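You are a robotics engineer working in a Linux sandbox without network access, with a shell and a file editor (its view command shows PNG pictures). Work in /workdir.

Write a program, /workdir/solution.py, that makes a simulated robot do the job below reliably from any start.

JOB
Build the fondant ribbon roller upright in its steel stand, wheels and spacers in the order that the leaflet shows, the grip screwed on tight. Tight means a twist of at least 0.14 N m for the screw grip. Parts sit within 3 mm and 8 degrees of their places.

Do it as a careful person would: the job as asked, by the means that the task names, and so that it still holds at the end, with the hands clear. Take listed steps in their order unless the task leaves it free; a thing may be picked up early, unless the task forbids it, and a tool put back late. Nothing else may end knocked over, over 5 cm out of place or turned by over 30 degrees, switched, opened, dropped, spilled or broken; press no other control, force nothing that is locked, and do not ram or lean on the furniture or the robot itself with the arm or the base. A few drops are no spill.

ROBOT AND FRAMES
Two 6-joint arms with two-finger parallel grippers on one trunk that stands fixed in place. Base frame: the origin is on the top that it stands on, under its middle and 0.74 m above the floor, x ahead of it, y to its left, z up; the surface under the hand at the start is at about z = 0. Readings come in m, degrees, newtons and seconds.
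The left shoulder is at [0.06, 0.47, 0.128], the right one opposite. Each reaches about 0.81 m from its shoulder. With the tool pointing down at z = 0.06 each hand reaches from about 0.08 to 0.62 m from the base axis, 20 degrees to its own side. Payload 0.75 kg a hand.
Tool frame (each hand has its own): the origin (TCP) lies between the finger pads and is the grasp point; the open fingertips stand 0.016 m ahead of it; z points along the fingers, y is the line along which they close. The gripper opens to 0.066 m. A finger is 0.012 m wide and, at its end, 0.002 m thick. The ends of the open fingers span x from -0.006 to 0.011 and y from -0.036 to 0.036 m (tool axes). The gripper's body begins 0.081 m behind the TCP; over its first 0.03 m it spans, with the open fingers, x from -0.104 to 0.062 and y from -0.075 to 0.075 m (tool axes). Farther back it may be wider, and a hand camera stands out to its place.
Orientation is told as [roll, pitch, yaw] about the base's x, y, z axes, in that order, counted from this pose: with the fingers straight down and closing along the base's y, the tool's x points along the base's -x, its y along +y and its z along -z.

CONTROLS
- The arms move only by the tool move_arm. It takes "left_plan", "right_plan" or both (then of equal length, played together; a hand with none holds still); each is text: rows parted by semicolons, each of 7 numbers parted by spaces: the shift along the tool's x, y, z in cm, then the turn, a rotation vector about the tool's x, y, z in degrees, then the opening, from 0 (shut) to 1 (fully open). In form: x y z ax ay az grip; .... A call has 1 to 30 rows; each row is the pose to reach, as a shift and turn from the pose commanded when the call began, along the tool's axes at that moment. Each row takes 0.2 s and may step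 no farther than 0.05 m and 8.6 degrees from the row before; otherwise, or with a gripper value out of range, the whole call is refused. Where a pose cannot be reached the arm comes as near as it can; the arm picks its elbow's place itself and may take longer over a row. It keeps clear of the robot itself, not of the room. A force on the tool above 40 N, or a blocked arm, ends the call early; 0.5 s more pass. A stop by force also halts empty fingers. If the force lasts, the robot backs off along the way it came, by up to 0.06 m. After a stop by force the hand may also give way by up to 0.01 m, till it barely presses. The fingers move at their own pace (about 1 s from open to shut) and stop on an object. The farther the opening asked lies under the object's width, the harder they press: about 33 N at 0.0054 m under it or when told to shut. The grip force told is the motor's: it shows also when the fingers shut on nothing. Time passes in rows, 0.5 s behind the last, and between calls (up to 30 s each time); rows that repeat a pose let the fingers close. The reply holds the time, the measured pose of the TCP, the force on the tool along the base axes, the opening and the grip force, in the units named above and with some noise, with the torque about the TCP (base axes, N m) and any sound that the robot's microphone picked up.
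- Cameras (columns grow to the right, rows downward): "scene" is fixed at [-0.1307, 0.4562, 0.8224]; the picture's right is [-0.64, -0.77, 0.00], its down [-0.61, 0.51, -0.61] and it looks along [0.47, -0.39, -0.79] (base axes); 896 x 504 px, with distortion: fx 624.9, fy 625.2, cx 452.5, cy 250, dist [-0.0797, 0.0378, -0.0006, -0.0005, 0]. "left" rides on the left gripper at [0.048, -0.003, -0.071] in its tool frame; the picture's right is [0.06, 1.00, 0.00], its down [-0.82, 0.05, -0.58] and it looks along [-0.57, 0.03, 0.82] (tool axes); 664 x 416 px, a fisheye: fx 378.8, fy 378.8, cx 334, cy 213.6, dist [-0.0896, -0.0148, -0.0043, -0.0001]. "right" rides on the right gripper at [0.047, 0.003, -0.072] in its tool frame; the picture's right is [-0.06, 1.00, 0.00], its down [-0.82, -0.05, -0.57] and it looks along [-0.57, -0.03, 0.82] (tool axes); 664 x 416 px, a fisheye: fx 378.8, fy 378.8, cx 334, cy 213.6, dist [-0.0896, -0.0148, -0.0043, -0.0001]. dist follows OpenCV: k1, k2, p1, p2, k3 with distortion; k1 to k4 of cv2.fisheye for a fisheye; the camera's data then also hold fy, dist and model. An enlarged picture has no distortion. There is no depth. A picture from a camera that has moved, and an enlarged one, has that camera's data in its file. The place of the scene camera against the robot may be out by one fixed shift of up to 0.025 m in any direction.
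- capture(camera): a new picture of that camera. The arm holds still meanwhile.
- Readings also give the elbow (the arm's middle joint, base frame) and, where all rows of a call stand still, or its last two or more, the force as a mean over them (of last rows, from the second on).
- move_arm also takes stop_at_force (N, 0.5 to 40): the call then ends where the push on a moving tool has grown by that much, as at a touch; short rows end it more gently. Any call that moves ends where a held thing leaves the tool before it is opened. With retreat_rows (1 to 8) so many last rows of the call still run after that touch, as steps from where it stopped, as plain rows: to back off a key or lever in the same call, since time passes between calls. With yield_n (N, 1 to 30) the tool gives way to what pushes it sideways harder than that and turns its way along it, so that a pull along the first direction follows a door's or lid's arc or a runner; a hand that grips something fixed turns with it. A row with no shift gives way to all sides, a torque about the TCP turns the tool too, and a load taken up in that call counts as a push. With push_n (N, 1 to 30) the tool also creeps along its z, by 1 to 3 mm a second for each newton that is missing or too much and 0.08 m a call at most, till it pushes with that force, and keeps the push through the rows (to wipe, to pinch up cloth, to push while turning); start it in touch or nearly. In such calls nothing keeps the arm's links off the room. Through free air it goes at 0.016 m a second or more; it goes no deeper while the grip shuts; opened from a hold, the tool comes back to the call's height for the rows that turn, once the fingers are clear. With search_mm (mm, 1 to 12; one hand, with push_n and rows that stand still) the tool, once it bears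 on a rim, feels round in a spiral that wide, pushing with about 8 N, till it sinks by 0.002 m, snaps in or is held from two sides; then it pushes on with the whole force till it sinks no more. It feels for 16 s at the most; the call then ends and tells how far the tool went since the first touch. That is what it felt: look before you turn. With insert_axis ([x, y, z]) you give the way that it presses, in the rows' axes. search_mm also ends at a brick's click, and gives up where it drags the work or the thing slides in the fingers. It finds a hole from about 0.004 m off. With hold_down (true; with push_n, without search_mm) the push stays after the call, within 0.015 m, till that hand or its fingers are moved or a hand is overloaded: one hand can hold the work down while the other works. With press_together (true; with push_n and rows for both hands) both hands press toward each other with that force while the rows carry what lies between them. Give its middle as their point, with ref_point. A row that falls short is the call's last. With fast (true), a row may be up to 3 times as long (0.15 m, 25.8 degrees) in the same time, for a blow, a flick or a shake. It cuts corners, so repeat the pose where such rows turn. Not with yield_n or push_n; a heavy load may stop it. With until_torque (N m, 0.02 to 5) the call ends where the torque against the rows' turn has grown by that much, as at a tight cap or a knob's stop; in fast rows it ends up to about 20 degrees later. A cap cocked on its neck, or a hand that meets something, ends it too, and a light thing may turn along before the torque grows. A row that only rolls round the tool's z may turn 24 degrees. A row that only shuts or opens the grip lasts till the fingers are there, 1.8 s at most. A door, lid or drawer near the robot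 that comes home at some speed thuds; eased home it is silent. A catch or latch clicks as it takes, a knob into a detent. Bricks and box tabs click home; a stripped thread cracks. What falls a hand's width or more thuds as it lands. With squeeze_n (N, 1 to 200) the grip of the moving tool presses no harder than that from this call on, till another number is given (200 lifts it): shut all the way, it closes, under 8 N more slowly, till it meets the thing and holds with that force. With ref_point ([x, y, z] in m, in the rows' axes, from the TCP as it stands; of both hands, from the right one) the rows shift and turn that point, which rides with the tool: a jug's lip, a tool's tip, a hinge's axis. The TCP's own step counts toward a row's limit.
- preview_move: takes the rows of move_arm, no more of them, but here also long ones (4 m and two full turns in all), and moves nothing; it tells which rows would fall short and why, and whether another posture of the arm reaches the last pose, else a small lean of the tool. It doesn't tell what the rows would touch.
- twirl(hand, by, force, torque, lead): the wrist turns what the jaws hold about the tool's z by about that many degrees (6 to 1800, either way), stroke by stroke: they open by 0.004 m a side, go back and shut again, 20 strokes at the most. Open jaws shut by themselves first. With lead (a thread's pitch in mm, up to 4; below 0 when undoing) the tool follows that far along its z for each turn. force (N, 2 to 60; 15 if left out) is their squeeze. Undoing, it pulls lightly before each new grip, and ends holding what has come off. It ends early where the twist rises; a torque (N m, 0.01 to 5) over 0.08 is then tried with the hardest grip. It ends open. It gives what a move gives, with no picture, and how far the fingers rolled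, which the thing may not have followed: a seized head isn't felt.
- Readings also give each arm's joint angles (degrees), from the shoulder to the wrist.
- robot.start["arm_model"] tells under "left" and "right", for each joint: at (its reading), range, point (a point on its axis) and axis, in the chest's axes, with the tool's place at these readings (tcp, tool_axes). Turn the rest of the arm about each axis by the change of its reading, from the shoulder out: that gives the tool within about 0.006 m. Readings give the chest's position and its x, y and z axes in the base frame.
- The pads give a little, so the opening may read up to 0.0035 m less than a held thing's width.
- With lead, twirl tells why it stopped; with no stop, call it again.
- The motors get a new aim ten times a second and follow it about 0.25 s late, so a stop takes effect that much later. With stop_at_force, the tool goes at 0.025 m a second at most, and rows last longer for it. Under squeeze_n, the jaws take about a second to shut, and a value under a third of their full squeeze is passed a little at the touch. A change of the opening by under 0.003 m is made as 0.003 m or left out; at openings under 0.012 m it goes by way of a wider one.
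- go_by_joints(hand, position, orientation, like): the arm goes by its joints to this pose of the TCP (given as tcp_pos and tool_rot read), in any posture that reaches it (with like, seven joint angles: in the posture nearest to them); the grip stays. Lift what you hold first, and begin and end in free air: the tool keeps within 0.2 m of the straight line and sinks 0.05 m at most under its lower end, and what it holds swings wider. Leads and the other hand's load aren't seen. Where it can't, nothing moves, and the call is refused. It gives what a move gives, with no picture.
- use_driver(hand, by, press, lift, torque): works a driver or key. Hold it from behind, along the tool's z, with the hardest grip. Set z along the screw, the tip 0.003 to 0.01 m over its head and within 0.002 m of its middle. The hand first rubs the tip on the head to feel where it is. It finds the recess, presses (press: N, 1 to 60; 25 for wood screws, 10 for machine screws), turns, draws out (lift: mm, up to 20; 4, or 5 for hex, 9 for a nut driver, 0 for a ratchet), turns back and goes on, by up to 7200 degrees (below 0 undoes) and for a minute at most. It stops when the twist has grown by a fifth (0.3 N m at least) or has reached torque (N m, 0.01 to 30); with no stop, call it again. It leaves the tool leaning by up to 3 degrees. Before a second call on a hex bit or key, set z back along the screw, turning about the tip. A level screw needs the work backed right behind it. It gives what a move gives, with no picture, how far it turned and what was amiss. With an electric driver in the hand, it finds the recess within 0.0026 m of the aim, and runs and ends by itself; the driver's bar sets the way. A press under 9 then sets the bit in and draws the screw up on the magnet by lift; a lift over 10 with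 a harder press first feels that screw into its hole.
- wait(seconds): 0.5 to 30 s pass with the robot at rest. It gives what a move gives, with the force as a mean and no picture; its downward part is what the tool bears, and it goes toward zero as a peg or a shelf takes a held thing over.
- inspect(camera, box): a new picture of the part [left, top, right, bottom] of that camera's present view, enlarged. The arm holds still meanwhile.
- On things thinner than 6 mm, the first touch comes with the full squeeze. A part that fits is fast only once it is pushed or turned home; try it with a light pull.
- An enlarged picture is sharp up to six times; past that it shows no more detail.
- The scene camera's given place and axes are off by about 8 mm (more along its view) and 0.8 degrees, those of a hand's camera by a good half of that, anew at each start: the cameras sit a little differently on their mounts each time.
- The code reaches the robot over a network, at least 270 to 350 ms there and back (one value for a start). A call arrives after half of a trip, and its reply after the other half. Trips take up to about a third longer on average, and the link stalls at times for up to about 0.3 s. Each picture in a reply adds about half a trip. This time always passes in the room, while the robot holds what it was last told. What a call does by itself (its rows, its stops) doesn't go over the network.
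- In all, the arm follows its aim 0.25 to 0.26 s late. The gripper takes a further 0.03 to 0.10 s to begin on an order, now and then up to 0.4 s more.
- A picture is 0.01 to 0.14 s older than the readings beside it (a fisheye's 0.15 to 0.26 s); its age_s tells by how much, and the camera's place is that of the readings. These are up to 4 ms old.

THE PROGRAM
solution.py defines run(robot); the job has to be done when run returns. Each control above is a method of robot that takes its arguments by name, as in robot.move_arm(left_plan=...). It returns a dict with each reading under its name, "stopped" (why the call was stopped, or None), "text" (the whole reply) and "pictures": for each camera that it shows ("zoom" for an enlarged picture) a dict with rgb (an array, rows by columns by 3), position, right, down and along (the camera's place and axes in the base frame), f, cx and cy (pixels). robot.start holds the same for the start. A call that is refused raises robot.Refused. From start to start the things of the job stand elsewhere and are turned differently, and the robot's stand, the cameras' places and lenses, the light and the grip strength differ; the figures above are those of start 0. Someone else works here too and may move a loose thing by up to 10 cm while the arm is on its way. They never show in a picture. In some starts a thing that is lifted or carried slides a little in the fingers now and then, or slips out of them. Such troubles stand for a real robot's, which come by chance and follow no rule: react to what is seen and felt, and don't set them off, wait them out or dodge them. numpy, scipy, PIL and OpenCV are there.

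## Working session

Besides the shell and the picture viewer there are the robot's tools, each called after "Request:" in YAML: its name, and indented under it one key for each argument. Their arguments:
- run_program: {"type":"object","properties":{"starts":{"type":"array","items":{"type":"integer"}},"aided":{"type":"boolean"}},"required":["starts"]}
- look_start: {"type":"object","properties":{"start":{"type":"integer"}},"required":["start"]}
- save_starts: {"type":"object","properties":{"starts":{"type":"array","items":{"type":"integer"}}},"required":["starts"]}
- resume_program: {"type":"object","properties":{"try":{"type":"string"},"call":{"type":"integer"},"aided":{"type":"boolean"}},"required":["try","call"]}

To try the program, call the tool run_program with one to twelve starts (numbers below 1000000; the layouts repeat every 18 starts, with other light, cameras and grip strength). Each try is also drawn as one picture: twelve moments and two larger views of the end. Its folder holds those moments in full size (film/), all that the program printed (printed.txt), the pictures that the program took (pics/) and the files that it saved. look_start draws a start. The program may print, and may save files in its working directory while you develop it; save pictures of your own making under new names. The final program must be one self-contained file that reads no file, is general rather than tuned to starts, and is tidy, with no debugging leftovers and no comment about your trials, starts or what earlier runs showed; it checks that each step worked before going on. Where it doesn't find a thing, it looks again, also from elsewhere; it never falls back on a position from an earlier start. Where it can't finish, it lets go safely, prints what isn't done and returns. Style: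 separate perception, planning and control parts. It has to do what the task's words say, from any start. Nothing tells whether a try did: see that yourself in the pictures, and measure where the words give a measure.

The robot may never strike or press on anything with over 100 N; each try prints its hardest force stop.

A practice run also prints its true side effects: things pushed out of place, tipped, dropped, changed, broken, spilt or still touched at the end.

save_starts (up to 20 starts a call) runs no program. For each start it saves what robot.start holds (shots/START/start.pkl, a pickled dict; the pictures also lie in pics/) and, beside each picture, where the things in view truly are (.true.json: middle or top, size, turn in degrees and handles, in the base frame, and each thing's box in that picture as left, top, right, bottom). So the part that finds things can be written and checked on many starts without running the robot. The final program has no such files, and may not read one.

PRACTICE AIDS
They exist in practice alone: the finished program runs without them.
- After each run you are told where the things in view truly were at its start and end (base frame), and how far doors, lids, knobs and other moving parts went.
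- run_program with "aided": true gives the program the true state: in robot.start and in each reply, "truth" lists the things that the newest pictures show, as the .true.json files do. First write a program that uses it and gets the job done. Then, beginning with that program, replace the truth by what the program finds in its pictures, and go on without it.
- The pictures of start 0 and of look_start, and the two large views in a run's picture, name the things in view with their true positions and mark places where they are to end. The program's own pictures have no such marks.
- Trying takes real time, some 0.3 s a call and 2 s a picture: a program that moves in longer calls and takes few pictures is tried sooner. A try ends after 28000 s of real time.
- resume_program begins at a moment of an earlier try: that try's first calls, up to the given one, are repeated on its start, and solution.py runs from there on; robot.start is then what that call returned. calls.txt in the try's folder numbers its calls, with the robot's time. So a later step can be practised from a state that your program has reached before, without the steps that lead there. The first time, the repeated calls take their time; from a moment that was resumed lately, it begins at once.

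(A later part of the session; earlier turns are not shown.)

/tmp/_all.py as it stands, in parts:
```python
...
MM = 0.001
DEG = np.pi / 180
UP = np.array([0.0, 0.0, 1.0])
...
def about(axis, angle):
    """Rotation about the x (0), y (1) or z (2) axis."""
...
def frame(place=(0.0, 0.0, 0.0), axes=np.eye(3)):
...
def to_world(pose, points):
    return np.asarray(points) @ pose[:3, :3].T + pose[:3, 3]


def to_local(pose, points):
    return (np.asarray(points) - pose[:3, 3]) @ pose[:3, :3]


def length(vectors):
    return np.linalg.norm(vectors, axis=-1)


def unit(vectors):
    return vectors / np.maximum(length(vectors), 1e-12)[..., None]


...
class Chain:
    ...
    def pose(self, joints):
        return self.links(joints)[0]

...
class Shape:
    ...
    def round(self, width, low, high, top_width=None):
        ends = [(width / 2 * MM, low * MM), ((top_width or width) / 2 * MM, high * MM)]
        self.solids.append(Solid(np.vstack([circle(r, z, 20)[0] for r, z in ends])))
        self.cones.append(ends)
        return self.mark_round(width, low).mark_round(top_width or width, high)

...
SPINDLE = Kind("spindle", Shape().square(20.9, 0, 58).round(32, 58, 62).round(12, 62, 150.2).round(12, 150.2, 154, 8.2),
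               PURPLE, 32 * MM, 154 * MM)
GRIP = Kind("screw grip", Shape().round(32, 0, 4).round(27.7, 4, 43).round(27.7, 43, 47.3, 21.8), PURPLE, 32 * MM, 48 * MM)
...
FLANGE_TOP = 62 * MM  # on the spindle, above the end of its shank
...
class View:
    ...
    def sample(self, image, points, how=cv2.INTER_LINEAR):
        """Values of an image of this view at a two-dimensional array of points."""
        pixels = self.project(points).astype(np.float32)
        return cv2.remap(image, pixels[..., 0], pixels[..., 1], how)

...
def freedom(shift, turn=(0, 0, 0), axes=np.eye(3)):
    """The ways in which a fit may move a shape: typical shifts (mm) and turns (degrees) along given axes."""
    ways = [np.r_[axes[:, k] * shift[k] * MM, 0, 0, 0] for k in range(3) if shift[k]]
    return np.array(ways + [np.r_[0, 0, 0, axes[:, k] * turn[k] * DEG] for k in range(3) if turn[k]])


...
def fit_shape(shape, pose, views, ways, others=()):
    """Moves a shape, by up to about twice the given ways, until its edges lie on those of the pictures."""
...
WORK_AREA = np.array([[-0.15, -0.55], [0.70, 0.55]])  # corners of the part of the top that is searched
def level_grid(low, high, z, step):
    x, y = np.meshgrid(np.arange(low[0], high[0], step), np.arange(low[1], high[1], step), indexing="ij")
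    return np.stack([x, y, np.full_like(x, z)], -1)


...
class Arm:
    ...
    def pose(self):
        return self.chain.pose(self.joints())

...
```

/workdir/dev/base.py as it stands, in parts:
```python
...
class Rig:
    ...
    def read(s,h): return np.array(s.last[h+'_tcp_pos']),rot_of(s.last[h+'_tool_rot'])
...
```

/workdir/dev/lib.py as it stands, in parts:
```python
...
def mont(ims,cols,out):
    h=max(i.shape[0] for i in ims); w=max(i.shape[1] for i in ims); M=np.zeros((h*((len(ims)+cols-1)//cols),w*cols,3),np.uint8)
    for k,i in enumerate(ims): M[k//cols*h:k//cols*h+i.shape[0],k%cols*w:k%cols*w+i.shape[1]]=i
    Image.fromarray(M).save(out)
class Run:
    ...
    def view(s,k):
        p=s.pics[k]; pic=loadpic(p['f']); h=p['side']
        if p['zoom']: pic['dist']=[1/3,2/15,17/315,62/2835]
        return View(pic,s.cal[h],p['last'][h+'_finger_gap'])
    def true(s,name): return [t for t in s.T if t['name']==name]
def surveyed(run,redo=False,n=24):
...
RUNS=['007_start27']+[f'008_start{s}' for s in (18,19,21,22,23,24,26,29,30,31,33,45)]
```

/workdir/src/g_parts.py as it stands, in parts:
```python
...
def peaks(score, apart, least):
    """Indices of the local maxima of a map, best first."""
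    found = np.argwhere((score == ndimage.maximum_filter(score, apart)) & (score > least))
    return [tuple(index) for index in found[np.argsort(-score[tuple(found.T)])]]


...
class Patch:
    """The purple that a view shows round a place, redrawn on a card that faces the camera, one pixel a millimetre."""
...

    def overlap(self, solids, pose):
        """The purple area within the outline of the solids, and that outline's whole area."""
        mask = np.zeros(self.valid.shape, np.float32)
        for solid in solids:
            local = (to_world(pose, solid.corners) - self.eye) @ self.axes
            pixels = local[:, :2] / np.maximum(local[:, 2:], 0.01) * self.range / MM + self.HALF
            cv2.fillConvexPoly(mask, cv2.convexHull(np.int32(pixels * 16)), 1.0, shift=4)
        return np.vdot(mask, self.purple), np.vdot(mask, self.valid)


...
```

View /tmp/m.png

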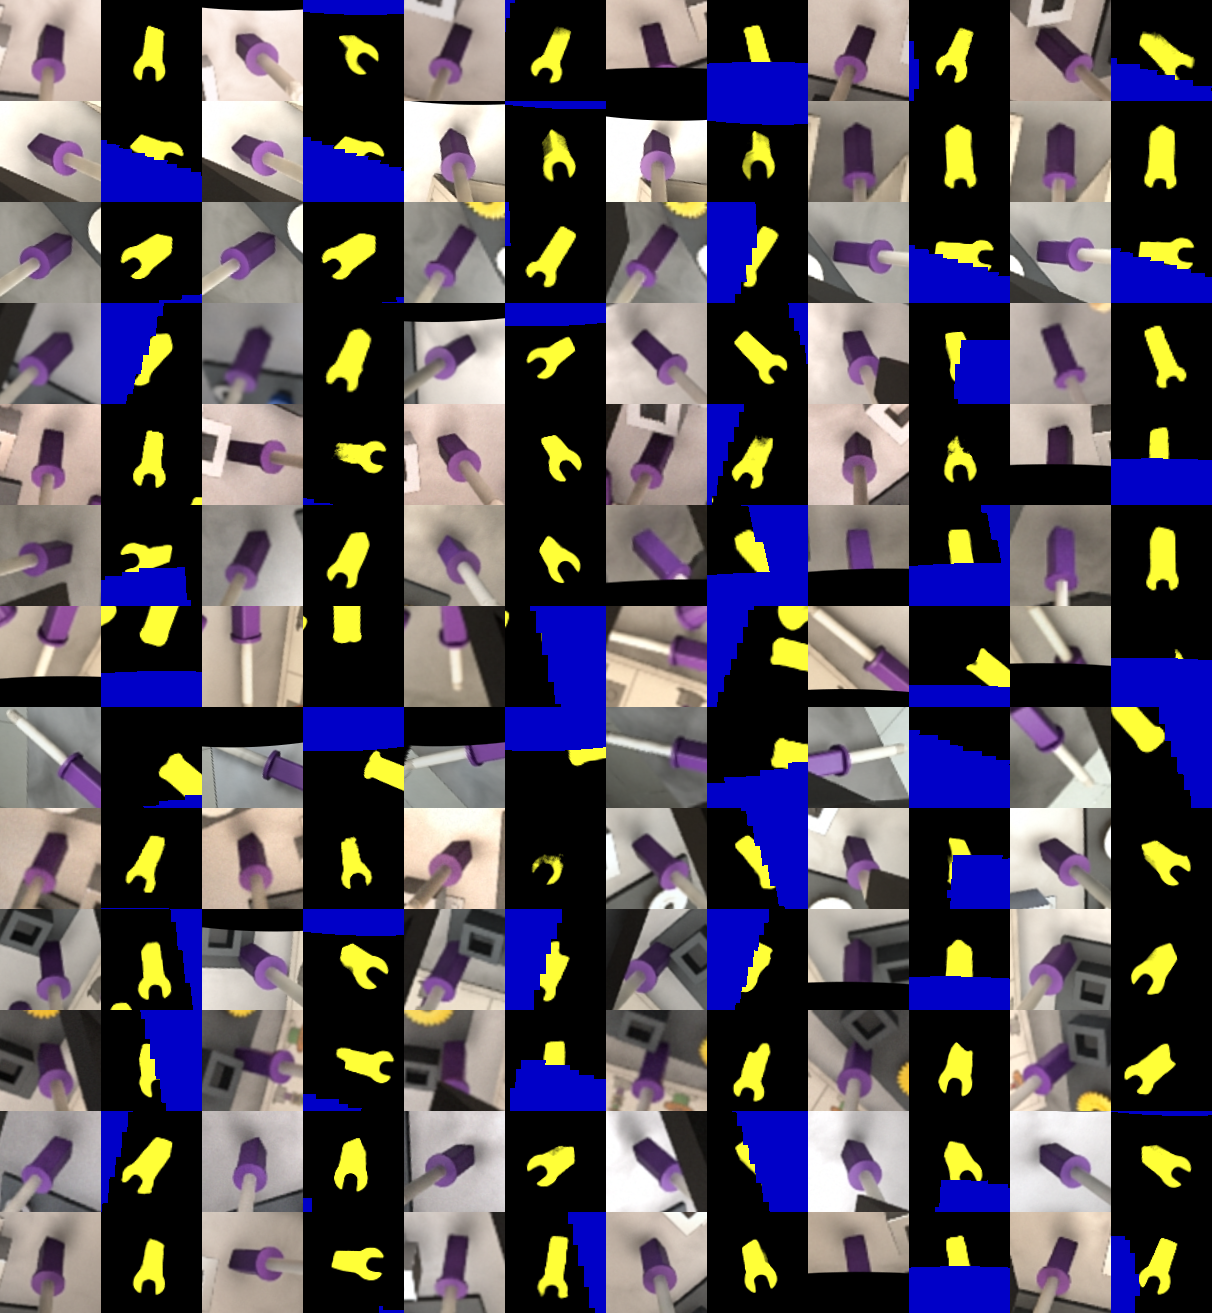

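```bash
cd /workdir && export OMP_NUM_THREADS=1 OPENBLAS_NUM_THREADS=1 && python - <<'E'
p='/workdir/src/g_parts.py'; s=open(p).read()
a=s.index('    def overlap(')
s=s[:a]+'''    def overlap(self, kind, pose):
        """The purple area within the outline of a part's purple pieces, and that outline's whole area."""
        pieces = [(solid, 1.0) for solid in kind.shape.solids]
        if kind is SPINDLE:
            pieces = pieces[:2] + [(pieces[2][0], 0.0)] * int(to_local(pose, self.eye)[2] > FLANGE_TOP)
        mask = np.zeros(self.valid.shape, np.float32)
        for solid, purple in pieces:
            local = (to_world(pose, solid.corners) - self.eye) @ self.axes
            pixels = local[:, :2] / np.maximum(local[:, 2:], 0.01) * self.range / MM + self.HALF
            pixels -= 0.6 * unit(pixels - pixels.mean(0))
            cv2.fillConvexPoly(mask, cv2.convexHull(np.int32(pixels * 16)), purple, shift=4)
        return np.vdot(mask, self.purple), np.vdot(mask, self.valid)


# The ways in which the purple parts come to rest: the lean of the part's z axis, and the height of its purple middle.
RESTS = [(SPINDLE, 0, 31 * MM), (SPINDLE, 0, 41 * MM), (SPINDLE, 88 * DEG, 15 * MM),
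         (GRIP, 93 * DEG, 15 * MM), (GRIP, 0, 24 * MM), (GRIP, np.pi, 24 * MM)]

Match = namedtuple("Match", "kind pose gain share")  # gain: purple explained less other colour covered; share: of the outline


def purple_middle(kind):
    return UP * (FLANGE_TOP if kind is SPINDLE else kind.height) / 2


def match_outline(kind, lean, place, patches):
    """The pose near a resting pose in which a purple part's outline best covers the purple of the patches."""
    lying = 0 < lean < np.pi

    def pose_of(values):
        tip, rise = np.tanh(values[3:] / 4) * lying
        axes = about(2, values[0] * 15 * DEG) @ about(1, lean + tip * 20 * DEG)
        return frame(place + np.r_[values[1:3] * 5, rise * 12] * MM, axes) @ frame(-purple_middle(kind))

    def areas(values):
        return np.mean([patch.overlap(kind, pose_of(values)) for patch in patches], 0)

    def loss(values):
        purple, whole = areas(values)
        return whole - 2 * purple + 4 * np.sum(values[3:]**2)

    turns = np.arange(0, 24, 2) if lying else np.arange(0, 6, 2)
    starts = [min((np.array([turn, 0, 0, 0, 0.0]) for turn in turns), key=loss)]
    starts += [starts[0] + [12, 0, 0, 0, 0]] * int(lying)
    best = min((minimize(loss, start, method="Nelder-Mead", options=dict(
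        initial_simplex=np.vstack([start, start + np.eye(5)]), xatol=0.1, fatol=2, maxfev=150)) for start in starts),
        key=lambda result: result.fun)
    purple, whole = areas(best.x)
    return Match(kind, pose_of(best.x), -best.fun, purple / max(whole, 1))


def purple_matches(views, low, high):
    """For each purple spot between two corners of the top, the part and pose that explain it best."""
    matches = []
    for kind, lean, height in RESTS:
        grid = level_grid(low, high, height, 3 * MM)
        valid = np.array([view.sample(view.clear_mask, grid, cv2.INTER_NEAREST) for view in views], np.float32)
        purple = np.array([view.sample(view.purple, grid) for view in views]) * valid
        votes = ndimage.gaussian_filter(purple.sum(0) / (valid.sum(0) + 0.3), 2.5)
        for index in peaks(votes, 13, 0.35)[:4]:
            seeing = [view for view, seen in zip(views, valid) if seen[index]]
            patches = [Patch(view, grid[index]) for view in seeing[::-1][::len(seeing) // 9 + 1]]
            if patches:
                matches.append(match_outline(kind, lean, grid[index], patches))
    kept = []
    for match in sorted(matches, key=lambda match: -match.gain):
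        middle = to_world(match.pose, purple_middle(match.kind))
        if match.share > 0.6 and all(length(middle - to_world(other.pose, purple_middle(other.kind))) > 0.025 for other in kept):
            kept.append(match)
    return kept
'''
open(p,'w').write(s)
E
cat > dev/t15.py <<'E'
exec(open('/workdir/dev/lib.py').read())
for run in RUNS[int(sys.argv[1])::2]:
    R=surveyed(run); t1=time.time()
    M=purple_matches(R.views,*WORK_AREA); print(run,f'  {time.time()-t1:.1f}s', [(t['centre'],t['yaw'],t['tilt']) for n in('roller spindle','screw grip') for t in R.true(n)])
    for m in M:
        up=abs(m.pose[2,2])>.99
        f=fit_shape(m.kind.shape,m.pose,R.views,freedom((1.5,1.5,0),(0,0,10*(m.kind is SPINDLE))) if up else freedom((1.5,1.5,1.5),(2,2,0),m.pose[:3,:3]))
        print('    ',m.kind.name,to_local(R.W,to_world(m.pose,UP*m.kind.height/2))*1000,m.pose[:3,2],int(m.gain),round(m.share,2),'|',round(f.support,2),to_local(R.W,to_world(f.pose,UP*m.kind.height/2))*1000,f.pose[:3,2],round((np.arctan2(f.pose[1,0],f.pose[0,0])-R.th)/DEG%90,1))
E
(python dev/t15.py 0 > /tmp/o0 2>&1 & python dev/t15.py 1 > /tmp/o1 2>&1; wait); cat /tmp/o0 /tmp/o1
```

```text
007_start27   4.6s [([0.365, 0.149, 0.077], -97.0, 0), ([0.123, 0.11, 0.015], -129.0, 93)]
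     screw grip [122.87 109.07  16.49] [-0.93  0.37 -0.03] 985 0.87 | 0.59 [123.07 109.32  15.34] [-0.94  0.34 -0.04] 68.5
     spindle [366.3  149.41  77.  ] [0. 0. 1.] 471 0.71 | 0.53 [365.24 149.03  77.  ] [0. 0. 1.] 79.9
     screw grip [511.97  30.66  24.  ] [ 0.  0. -1.] 364 0.64 | 0.27 [510.88  29.8   24.  ] [ 0.  0. -1.] 41.9
008_start19   4.1s [([0.118, 0.201, 0.077], -136.0, 0), ([0.494, 0.074, 0.015], 29.0, 94)]
     screw grip [494.85  73.85  14.59] [ 0.72 -0.69 -0.08] 940 0.88 | 0.6 [494.24  74.12  14.58] [ 0.73 -0.69 -0.05] 45.7
     spindle [117.54 201.89  77.  ] [0. 0. 1.] 891 0.85 | 0.59 [117.82 201.7   77.  ] [0. 0. 1.] 41.1
     screw grip [590.84 -44.21  20.92] [ 0.96  0.2  -0.19] 670 0.82 | 0.21 [593.39 -43.04  22.07] [ 0.98  0.13 -0.15] 12.0
     spindle [564.58 -48.8   87.  ] [0. 0. 1.] 356 0.62 | 0.17 [565.73 -48.61  87.  ] [0. 0. 1.] 44.6
008_start22   3.7s [([0.411, 0.125, 0.077], -84.0, 0), ([0.502, 0.057, 0.015], 111.0, 93)]
     screw grip [503.28  57.08  15.87] [-0.99 -0.03 -0.12] 987 0.87 | 0.55 [502.64  56.87  14.57] [-1.   -0.03 -0.07] 1.6
     spindle [411.75 125.27  77.  ] [0. 0. 1.] 606 0.73 | 0.57 [411.29 125.35  77.  ] [0. 0. 1.] 7.1
     screw grip [563.78  17.56  24.  ] [ 0.  0. -1.] 306 0.61 | 0.27 [562.04  14.39  24.  ] [ 0.  0. -1.] 12.6
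008_start24   3.6s [([0.433, 0.098, 0.016], -174.0, 90), ([0.359, 0.141, 0.015], 137.0, 93)]
     spindle [432.58  98.54  17.71] [ 0.08 -1.    0.03] 1004 0.83 | 0.5 [433.55  97.7   16.39] [ 0.1  -0.99  0.  ] 87.6
     screw grip [359.99 141.31  16.04] [-0.72  0.69 -0.07] 749 0.79 | 0.47 [359.3  140.31  15.32] [-0.74  0.67 -0.06] 46.5
     screw grip [513.17  -0.14  24.  ] [ 0.  0. -1.] 391 0.65 | 0.23 [511.56  -2.25  24.  ] [ 0.  0. -1.] 12.2
008_start29   3.7s [([0.279, -0.092, 0.077], -77.0, 0), ([0.182, -0.275, 0.015], -162.0, 93)]
     screw grip [ 182.29 -275.72   15.66] [-0.61  0.79 -0.08] 533 0.71 | 0.5 [ 182.6  -275.65   15.2 ] [-0.61  0.79 -0.07] 37.9
008_start31   4.0s [([0.433, 0.104, 0.087], 11.0, 0), ([0.135, -0.252, 0.015], 164.0, 93)]
     screw grip [ 134.39 -251.49   15.61] [0.06 1.   0.07] 890 0.86 | 0.54 [ 134.6  -251.84   15.13] [ 0.01  1.   -0.02] 2.1
     spindle [433.6  103.52  87.  ] [0. 0. 1.] 741 0.79 | 0.5 [433.39 103.42  87.  ] [0. 0. 1.] 8.5
     screw grip [ 507.62 -162.8    24.  ] [ 0.  0. -1.] 297 0.62 | 0.24 [ 504.43 -165.54   24.  ] [ 0.  0. -1.] 67.9
008_start45   3.9s [([0.365, 0.149, 0.077], -97.0, 0), ([0.123, 0.11, 0.015], -129.0, 93)]
     screw grip [122.97 108.68  15.84] [-0.92  0.39 -0.08] 958 0.87 | 0.61 [123.18 109.53  15.06] [-0.94  0.34 -0.05] 66.1
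     spindle [365.64 148.56  77.  ] [0. 0. 1.] 718 0.8 | 0.55 [365.28 148.86  77.  ] [0. 0. 1.] 83.0
     screw grip [515.33  28.71  24.  ] [ 0.  0. -1.] 387 0.65 | 0.26 [511.91  26.09  24.  ] [ 0.  0. -1.] 17.1
008_start18   4.2s [([0.469, 0.339, 0.077], 161.0, 0), ([0.306, -0.006, 0.015], -103.0, 93)]
     screw grip [306.53  -6.23  17.25] [-0.98  0.18 -0.06] 1004 0.85 | 0.56 [306.49  -5.81  15.51] [-0.98  0.18 -0.07] 80.0
     spindle [470.92 339.62  77.  ] [0. 0. 1.] 804 0.82 | 0.5 [469.7 339.3  77. ] [0. 0. 1.] 64.8
     screw grip [499.86 -52.45  24.  ] [ 0.  0. -1.] 400 0.66 | 0.27 [496.81 -53.55  24.  ] [ 0.  0. -1.] 43.5
008_start21   4.2s [([0.185, 0.041, 0.077], 27.0, 0), ([0.338, -0.161, 0.019], -42.0, 108)]
     screw grip [ 338.45 -160.86   18.5 ] [-0.5  -0.84 -0.21] 973 0.87 | 0.54 [ 338.03 -160.94   17.94] [-0.48 -0.82 -0.32] 59.4
     spindle [185.32  40.57  87.  ] [0. 0. 1.] 634 0.76 | 0.33 [185.66  40.52  87.  ] [0. 0. 1.] 32.1
     screw grip [554.1 -32.1  24. ] [ 0.  0. -1.] 490 0.68 | 0.21 [551.4  -32.06  24.  ] [ 0.  0. -1.] 45.2
008_start23   4.1s [([0.172, 0.276, 0.077], -5.0, 0), ([0.305, 0.093, 0.015], 157.0, 94)]
     screw grip [305.62  93.16  14.93] [ 0.08  0.99 -0.07] 1109 0.89 | 0.56 [305.3   93.15  15.1 ] [ 0.09  0.99 -0.05] 85.6
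     spindle [170.81 276.42  77.  ] [0. 0. 1.] 860 0.85 | 0.5 [171.7  275.77  77.  ] [0. 0. 1.] 85.8
     screw grip [564.59  -6.76  24.  ] [ 0.  0. -1.] 419 0.65 | 0.26 [561.02  -8.96  24.  ] [ 0.  0. -1.] 60.2
     spindle [303.22  82.68  87.  ] [0. 0. 1.] 288 0.63 | 0.18 [304.3   83.18  87.  ] [0. 0. 1.] 16.2
008_start26   3.8s [([-0.037, 0.19, 0.018], -30.0, 85), ([0.385, -0.186, 0.015], -113.0, 93)]
     spindle [-37.92 189.65  15.51] [-0.86  0.51  0.02] 1172 0.87 | 0.61 [-37.3  189.98  17.22] [-0.85  0.52  0.09] 59.6
     screw grip [ 384.23 -185.91   16.85] [ 0.74 -0.66 -0.1 ] 1004 0.86 | 0.62 [ 384.88 -186.31   15.23] [ 0.74 -0.67 -0.05] 49.1
     screw grip [510.96 -28.75  24.  ] [ 0.  0. -1.] 355 0.64 | 0.24 [506.26 -29.4   24.  ] [ 0.  0. -1.] 3.3
008_start30   3.8s [([0.428, 0.024, 0.087], -158.0, 0), ([0.432, -0.085, 0.015], -155.0, 93)]
     screw grip [432.4  -85.27  17.17] [-0.41  0.91 -0.02] 1023 0.88 | 0.53 [432.05 -84.87  16.9 ] [-0.4   0.92 -0.06] 23.5
     spindle [428.39  23.26  87.  ] [0. 0. 1.] 732 0.82 | 0.43 [428.49  23.82  87.  ] [0. 0. 1.] 21.6
     screw grip [ 513.47 -141.73   24.  ] [ 0.  0. -1.] 371 0.63 | 0.22 [ 510.09 -140.49   24.  ] [ 0.  0. -1.] 41.9
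008_start33   3.9s [([0.194, -0.004, 0.077], 97.0, 0), ([0.348, -0.227, 0.015], -115.0, 93)]
     screw grip [ 348.54 -227.69   14.88] [ 0.89 -0.45 -0.07] 1062 0.88 | 0.58 [ 348.32 -227.6    14.61] [ 0.89 -0.45 -0.04] 63.9
     spindle [194.17  -4.17  77.  ] [0. 0. 1.] 774 0.82 | 0.49 [194.09  -4.27  77.  ] [0. 0. 1.] 11.4
     screw grip [476.69 -95.33  24.  ] [ 0.  0. -1.] 464 0.67 | 0.28 [474.7  -97.83  24.  ] [ 0.  0. -1.] 44.8
```

```bash
cd /workdir && export OMP_NUM_THREADS=1 OPENBLAS_NUM_THREADS=1 && cat > src/h_clutter.py <<'E'
# ----------------------------------------------------------------------------
# Perception: everything else on the top, as a cloud of points
# ----------------------------------------------------------------------------


class DepthMap:
    """Depths from two views that were taken a short sidestep apart."""

    FOCAL, HALF = 330.0, np.array([440, 260])

    def __init__(self, first, second):
        if np.dot(second.eye - first.eye, first.pose[:3, 0]) < 0:
            first, second = second, first
        right, base = unit(second.eye - first.eye), length(second.eye - first.eye)
        along = unit(np.cross(right, first.pose[:3, 1]))
        self.pose = frame(first.eye, np.c_[right, np.cross(along, right), along])
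        columns, rows = np.meshgrid(*(np.arange(-half, half) / self.FOCAL for half in self.HALF))
        rays = np.stack([columns, rows, np.ones_like(rows)], -1) @ self.pose[:3, :3].T
        images = [view.sample(cv2.GaussianBlur(view.rgb, (0, 0), 0.8), view.eye + rays) for view in (first, second)]
        clear = [view.sample(view.clear_mask, view.eye + rays, cv2.INTER_NEAREST) > 0 for view in (first, second)]
        matcher = cv2.StereoSGBM_create(0, 144, 5, P1=400, P2=2400, disp12MaxDiff=1, preFilterCap=31, uniquenessRatio=10,
                                        speckleWindowSize=80, speckleRange=1, mode=cv2.STEREO_SGBM_MODE_SGBM_3WAY)
        shift = matcher.compute(*(np.pad(image, ((0, 0), (144, 0), (0, 0))) for image in images))[:, 144:] / 16
        partner = np.clip(np.arange(shift.shape[1]) - np.rint(shift).astype(int), 0, shift.shape[1] - 1)
        grey = cv2.cvtColor(images[0], cv2.COLOR_RGB2GRAY).astype(np.float32)
        texture = cv2.blur(np.abs(cv2.Sobel(grey, -1, 1, 0)) / 8, (3, 3)) > 1.5 + 0.004 * grey
        good = clear[0] & np.take_along_axis(clear[1], partner, 1) & (shift > 15)
        self.depth = np.where(good, self.FOCAL * base / np.maximum(shift, 1), np.nan)
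        self.points = (first.eye + rays * self.depth[..., None])[good & texture]

    def beyond(self, points):
        """The least and the most by which the surfaces seen near these points lie behind them; NaN where none is."""
        local = to_local(self.pose, points)
        pixels = np.rint(local[:, :2] / np.maximum(local[:, 2:], 1e-6) * self.FOCAL + self.HALF)
        inside = np.all((pixels >= 0) & (pixels < 2 * self.HALF), 1)
        columns, rows = (pixels * inside[:, None]).astype(int).T
        nearest = cv2.erode(np.nan_to_num(self.depth, nan=9).astype(np.float32), np.ones((7, 7), np.uint8))[rows, columns]
        return np.where(inside & (nearest < 9), nearest - local[:, 2], np.nan)


def find_clutter(pairs):
    """Points above the top on which the depth maps agree."""
    maps = [DepthMap(*pair) for pair in pairs]
    points = np.vstack([each.points for each in maps])
    points = points[np.all((points > np.r_[WORK_AREA[0] - 0.1, 6 * MM]) & (points < np.r_[WORK_AREA[1] + 0.1, 0.32]), 1)]
    points = points[np.unique(np.floor(points / (4 * MM)), axis=0, return_index=True)[1]]
    gaps = np.array([each.beyond(points) for each in maps])
    return points, (np.abs(gaps) < 0.012).sum(0), (gaps > 0.012).sum(0)
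E
cat > dev/t17.py <<'E'
exec(open('/workdir/dev/lib.py').read())
ims=[]
def hm(P):
    H=np.zeros((330,400),np.float32); ij=np.int32((P[:,:2]-[-.25,-.6])/.003); ok=(ij>=0).all(1)&(ij<[330,400]).all(1)
    np.maximum.at(H,tuple(ij[ok].T),P[ok,2]); H=cv2.dilate(H,np.ones((2,2),np.uint8)); im=cv2.applyColorMap(np.uint8(np.clip(np.sqrt(H/.3)*255,0,255)),cv2.COLORMAP_TURBO)[...,::-1].copy(); im[H==0]=0
    return im[::-1,::-1]
for run in sys.argv[1:]:
    R=surveyed(run); t=time.time(); P,a,b=find_clutter(list(zip(R.views[::2],R.views[1::2]))); print(time.time()-t,len(P))
    G=level_grid([-.25,-.6],[.74,.6],0.01,.003)[:330,:400]; S=np.array([np.where(v.sample(v.clear_mask,G,0)[...,None],v.sample(v.rgb,G).astype(np.float32),np.nan) for v in R.views[::2]])
    ims+=[np.uint8(np.nan_to_num(np.nanmedian(S,0)))[::-1,::-1],hm(P),hm(P[a>b]),hm(P[(a>=2)&(a>b)])]
mont(ims,4,'/tmp/m.png')
E
python dev/t17.py 008_start18 008_start21 008_start26 008_start29 2>&1 | grep -v -i warn
```

```text
  ims+=[np.uint8(np.nan_to_num(np.nanmedian(S,0)))[::-1,::-1],hm(P),hm(P[a>b]),hm(P[(a>=2)&(a>b)])]
5.1826910972595215 69161
4.944796562194824 61647
4.678485870361328 64527
4.465526819229126 66126
```

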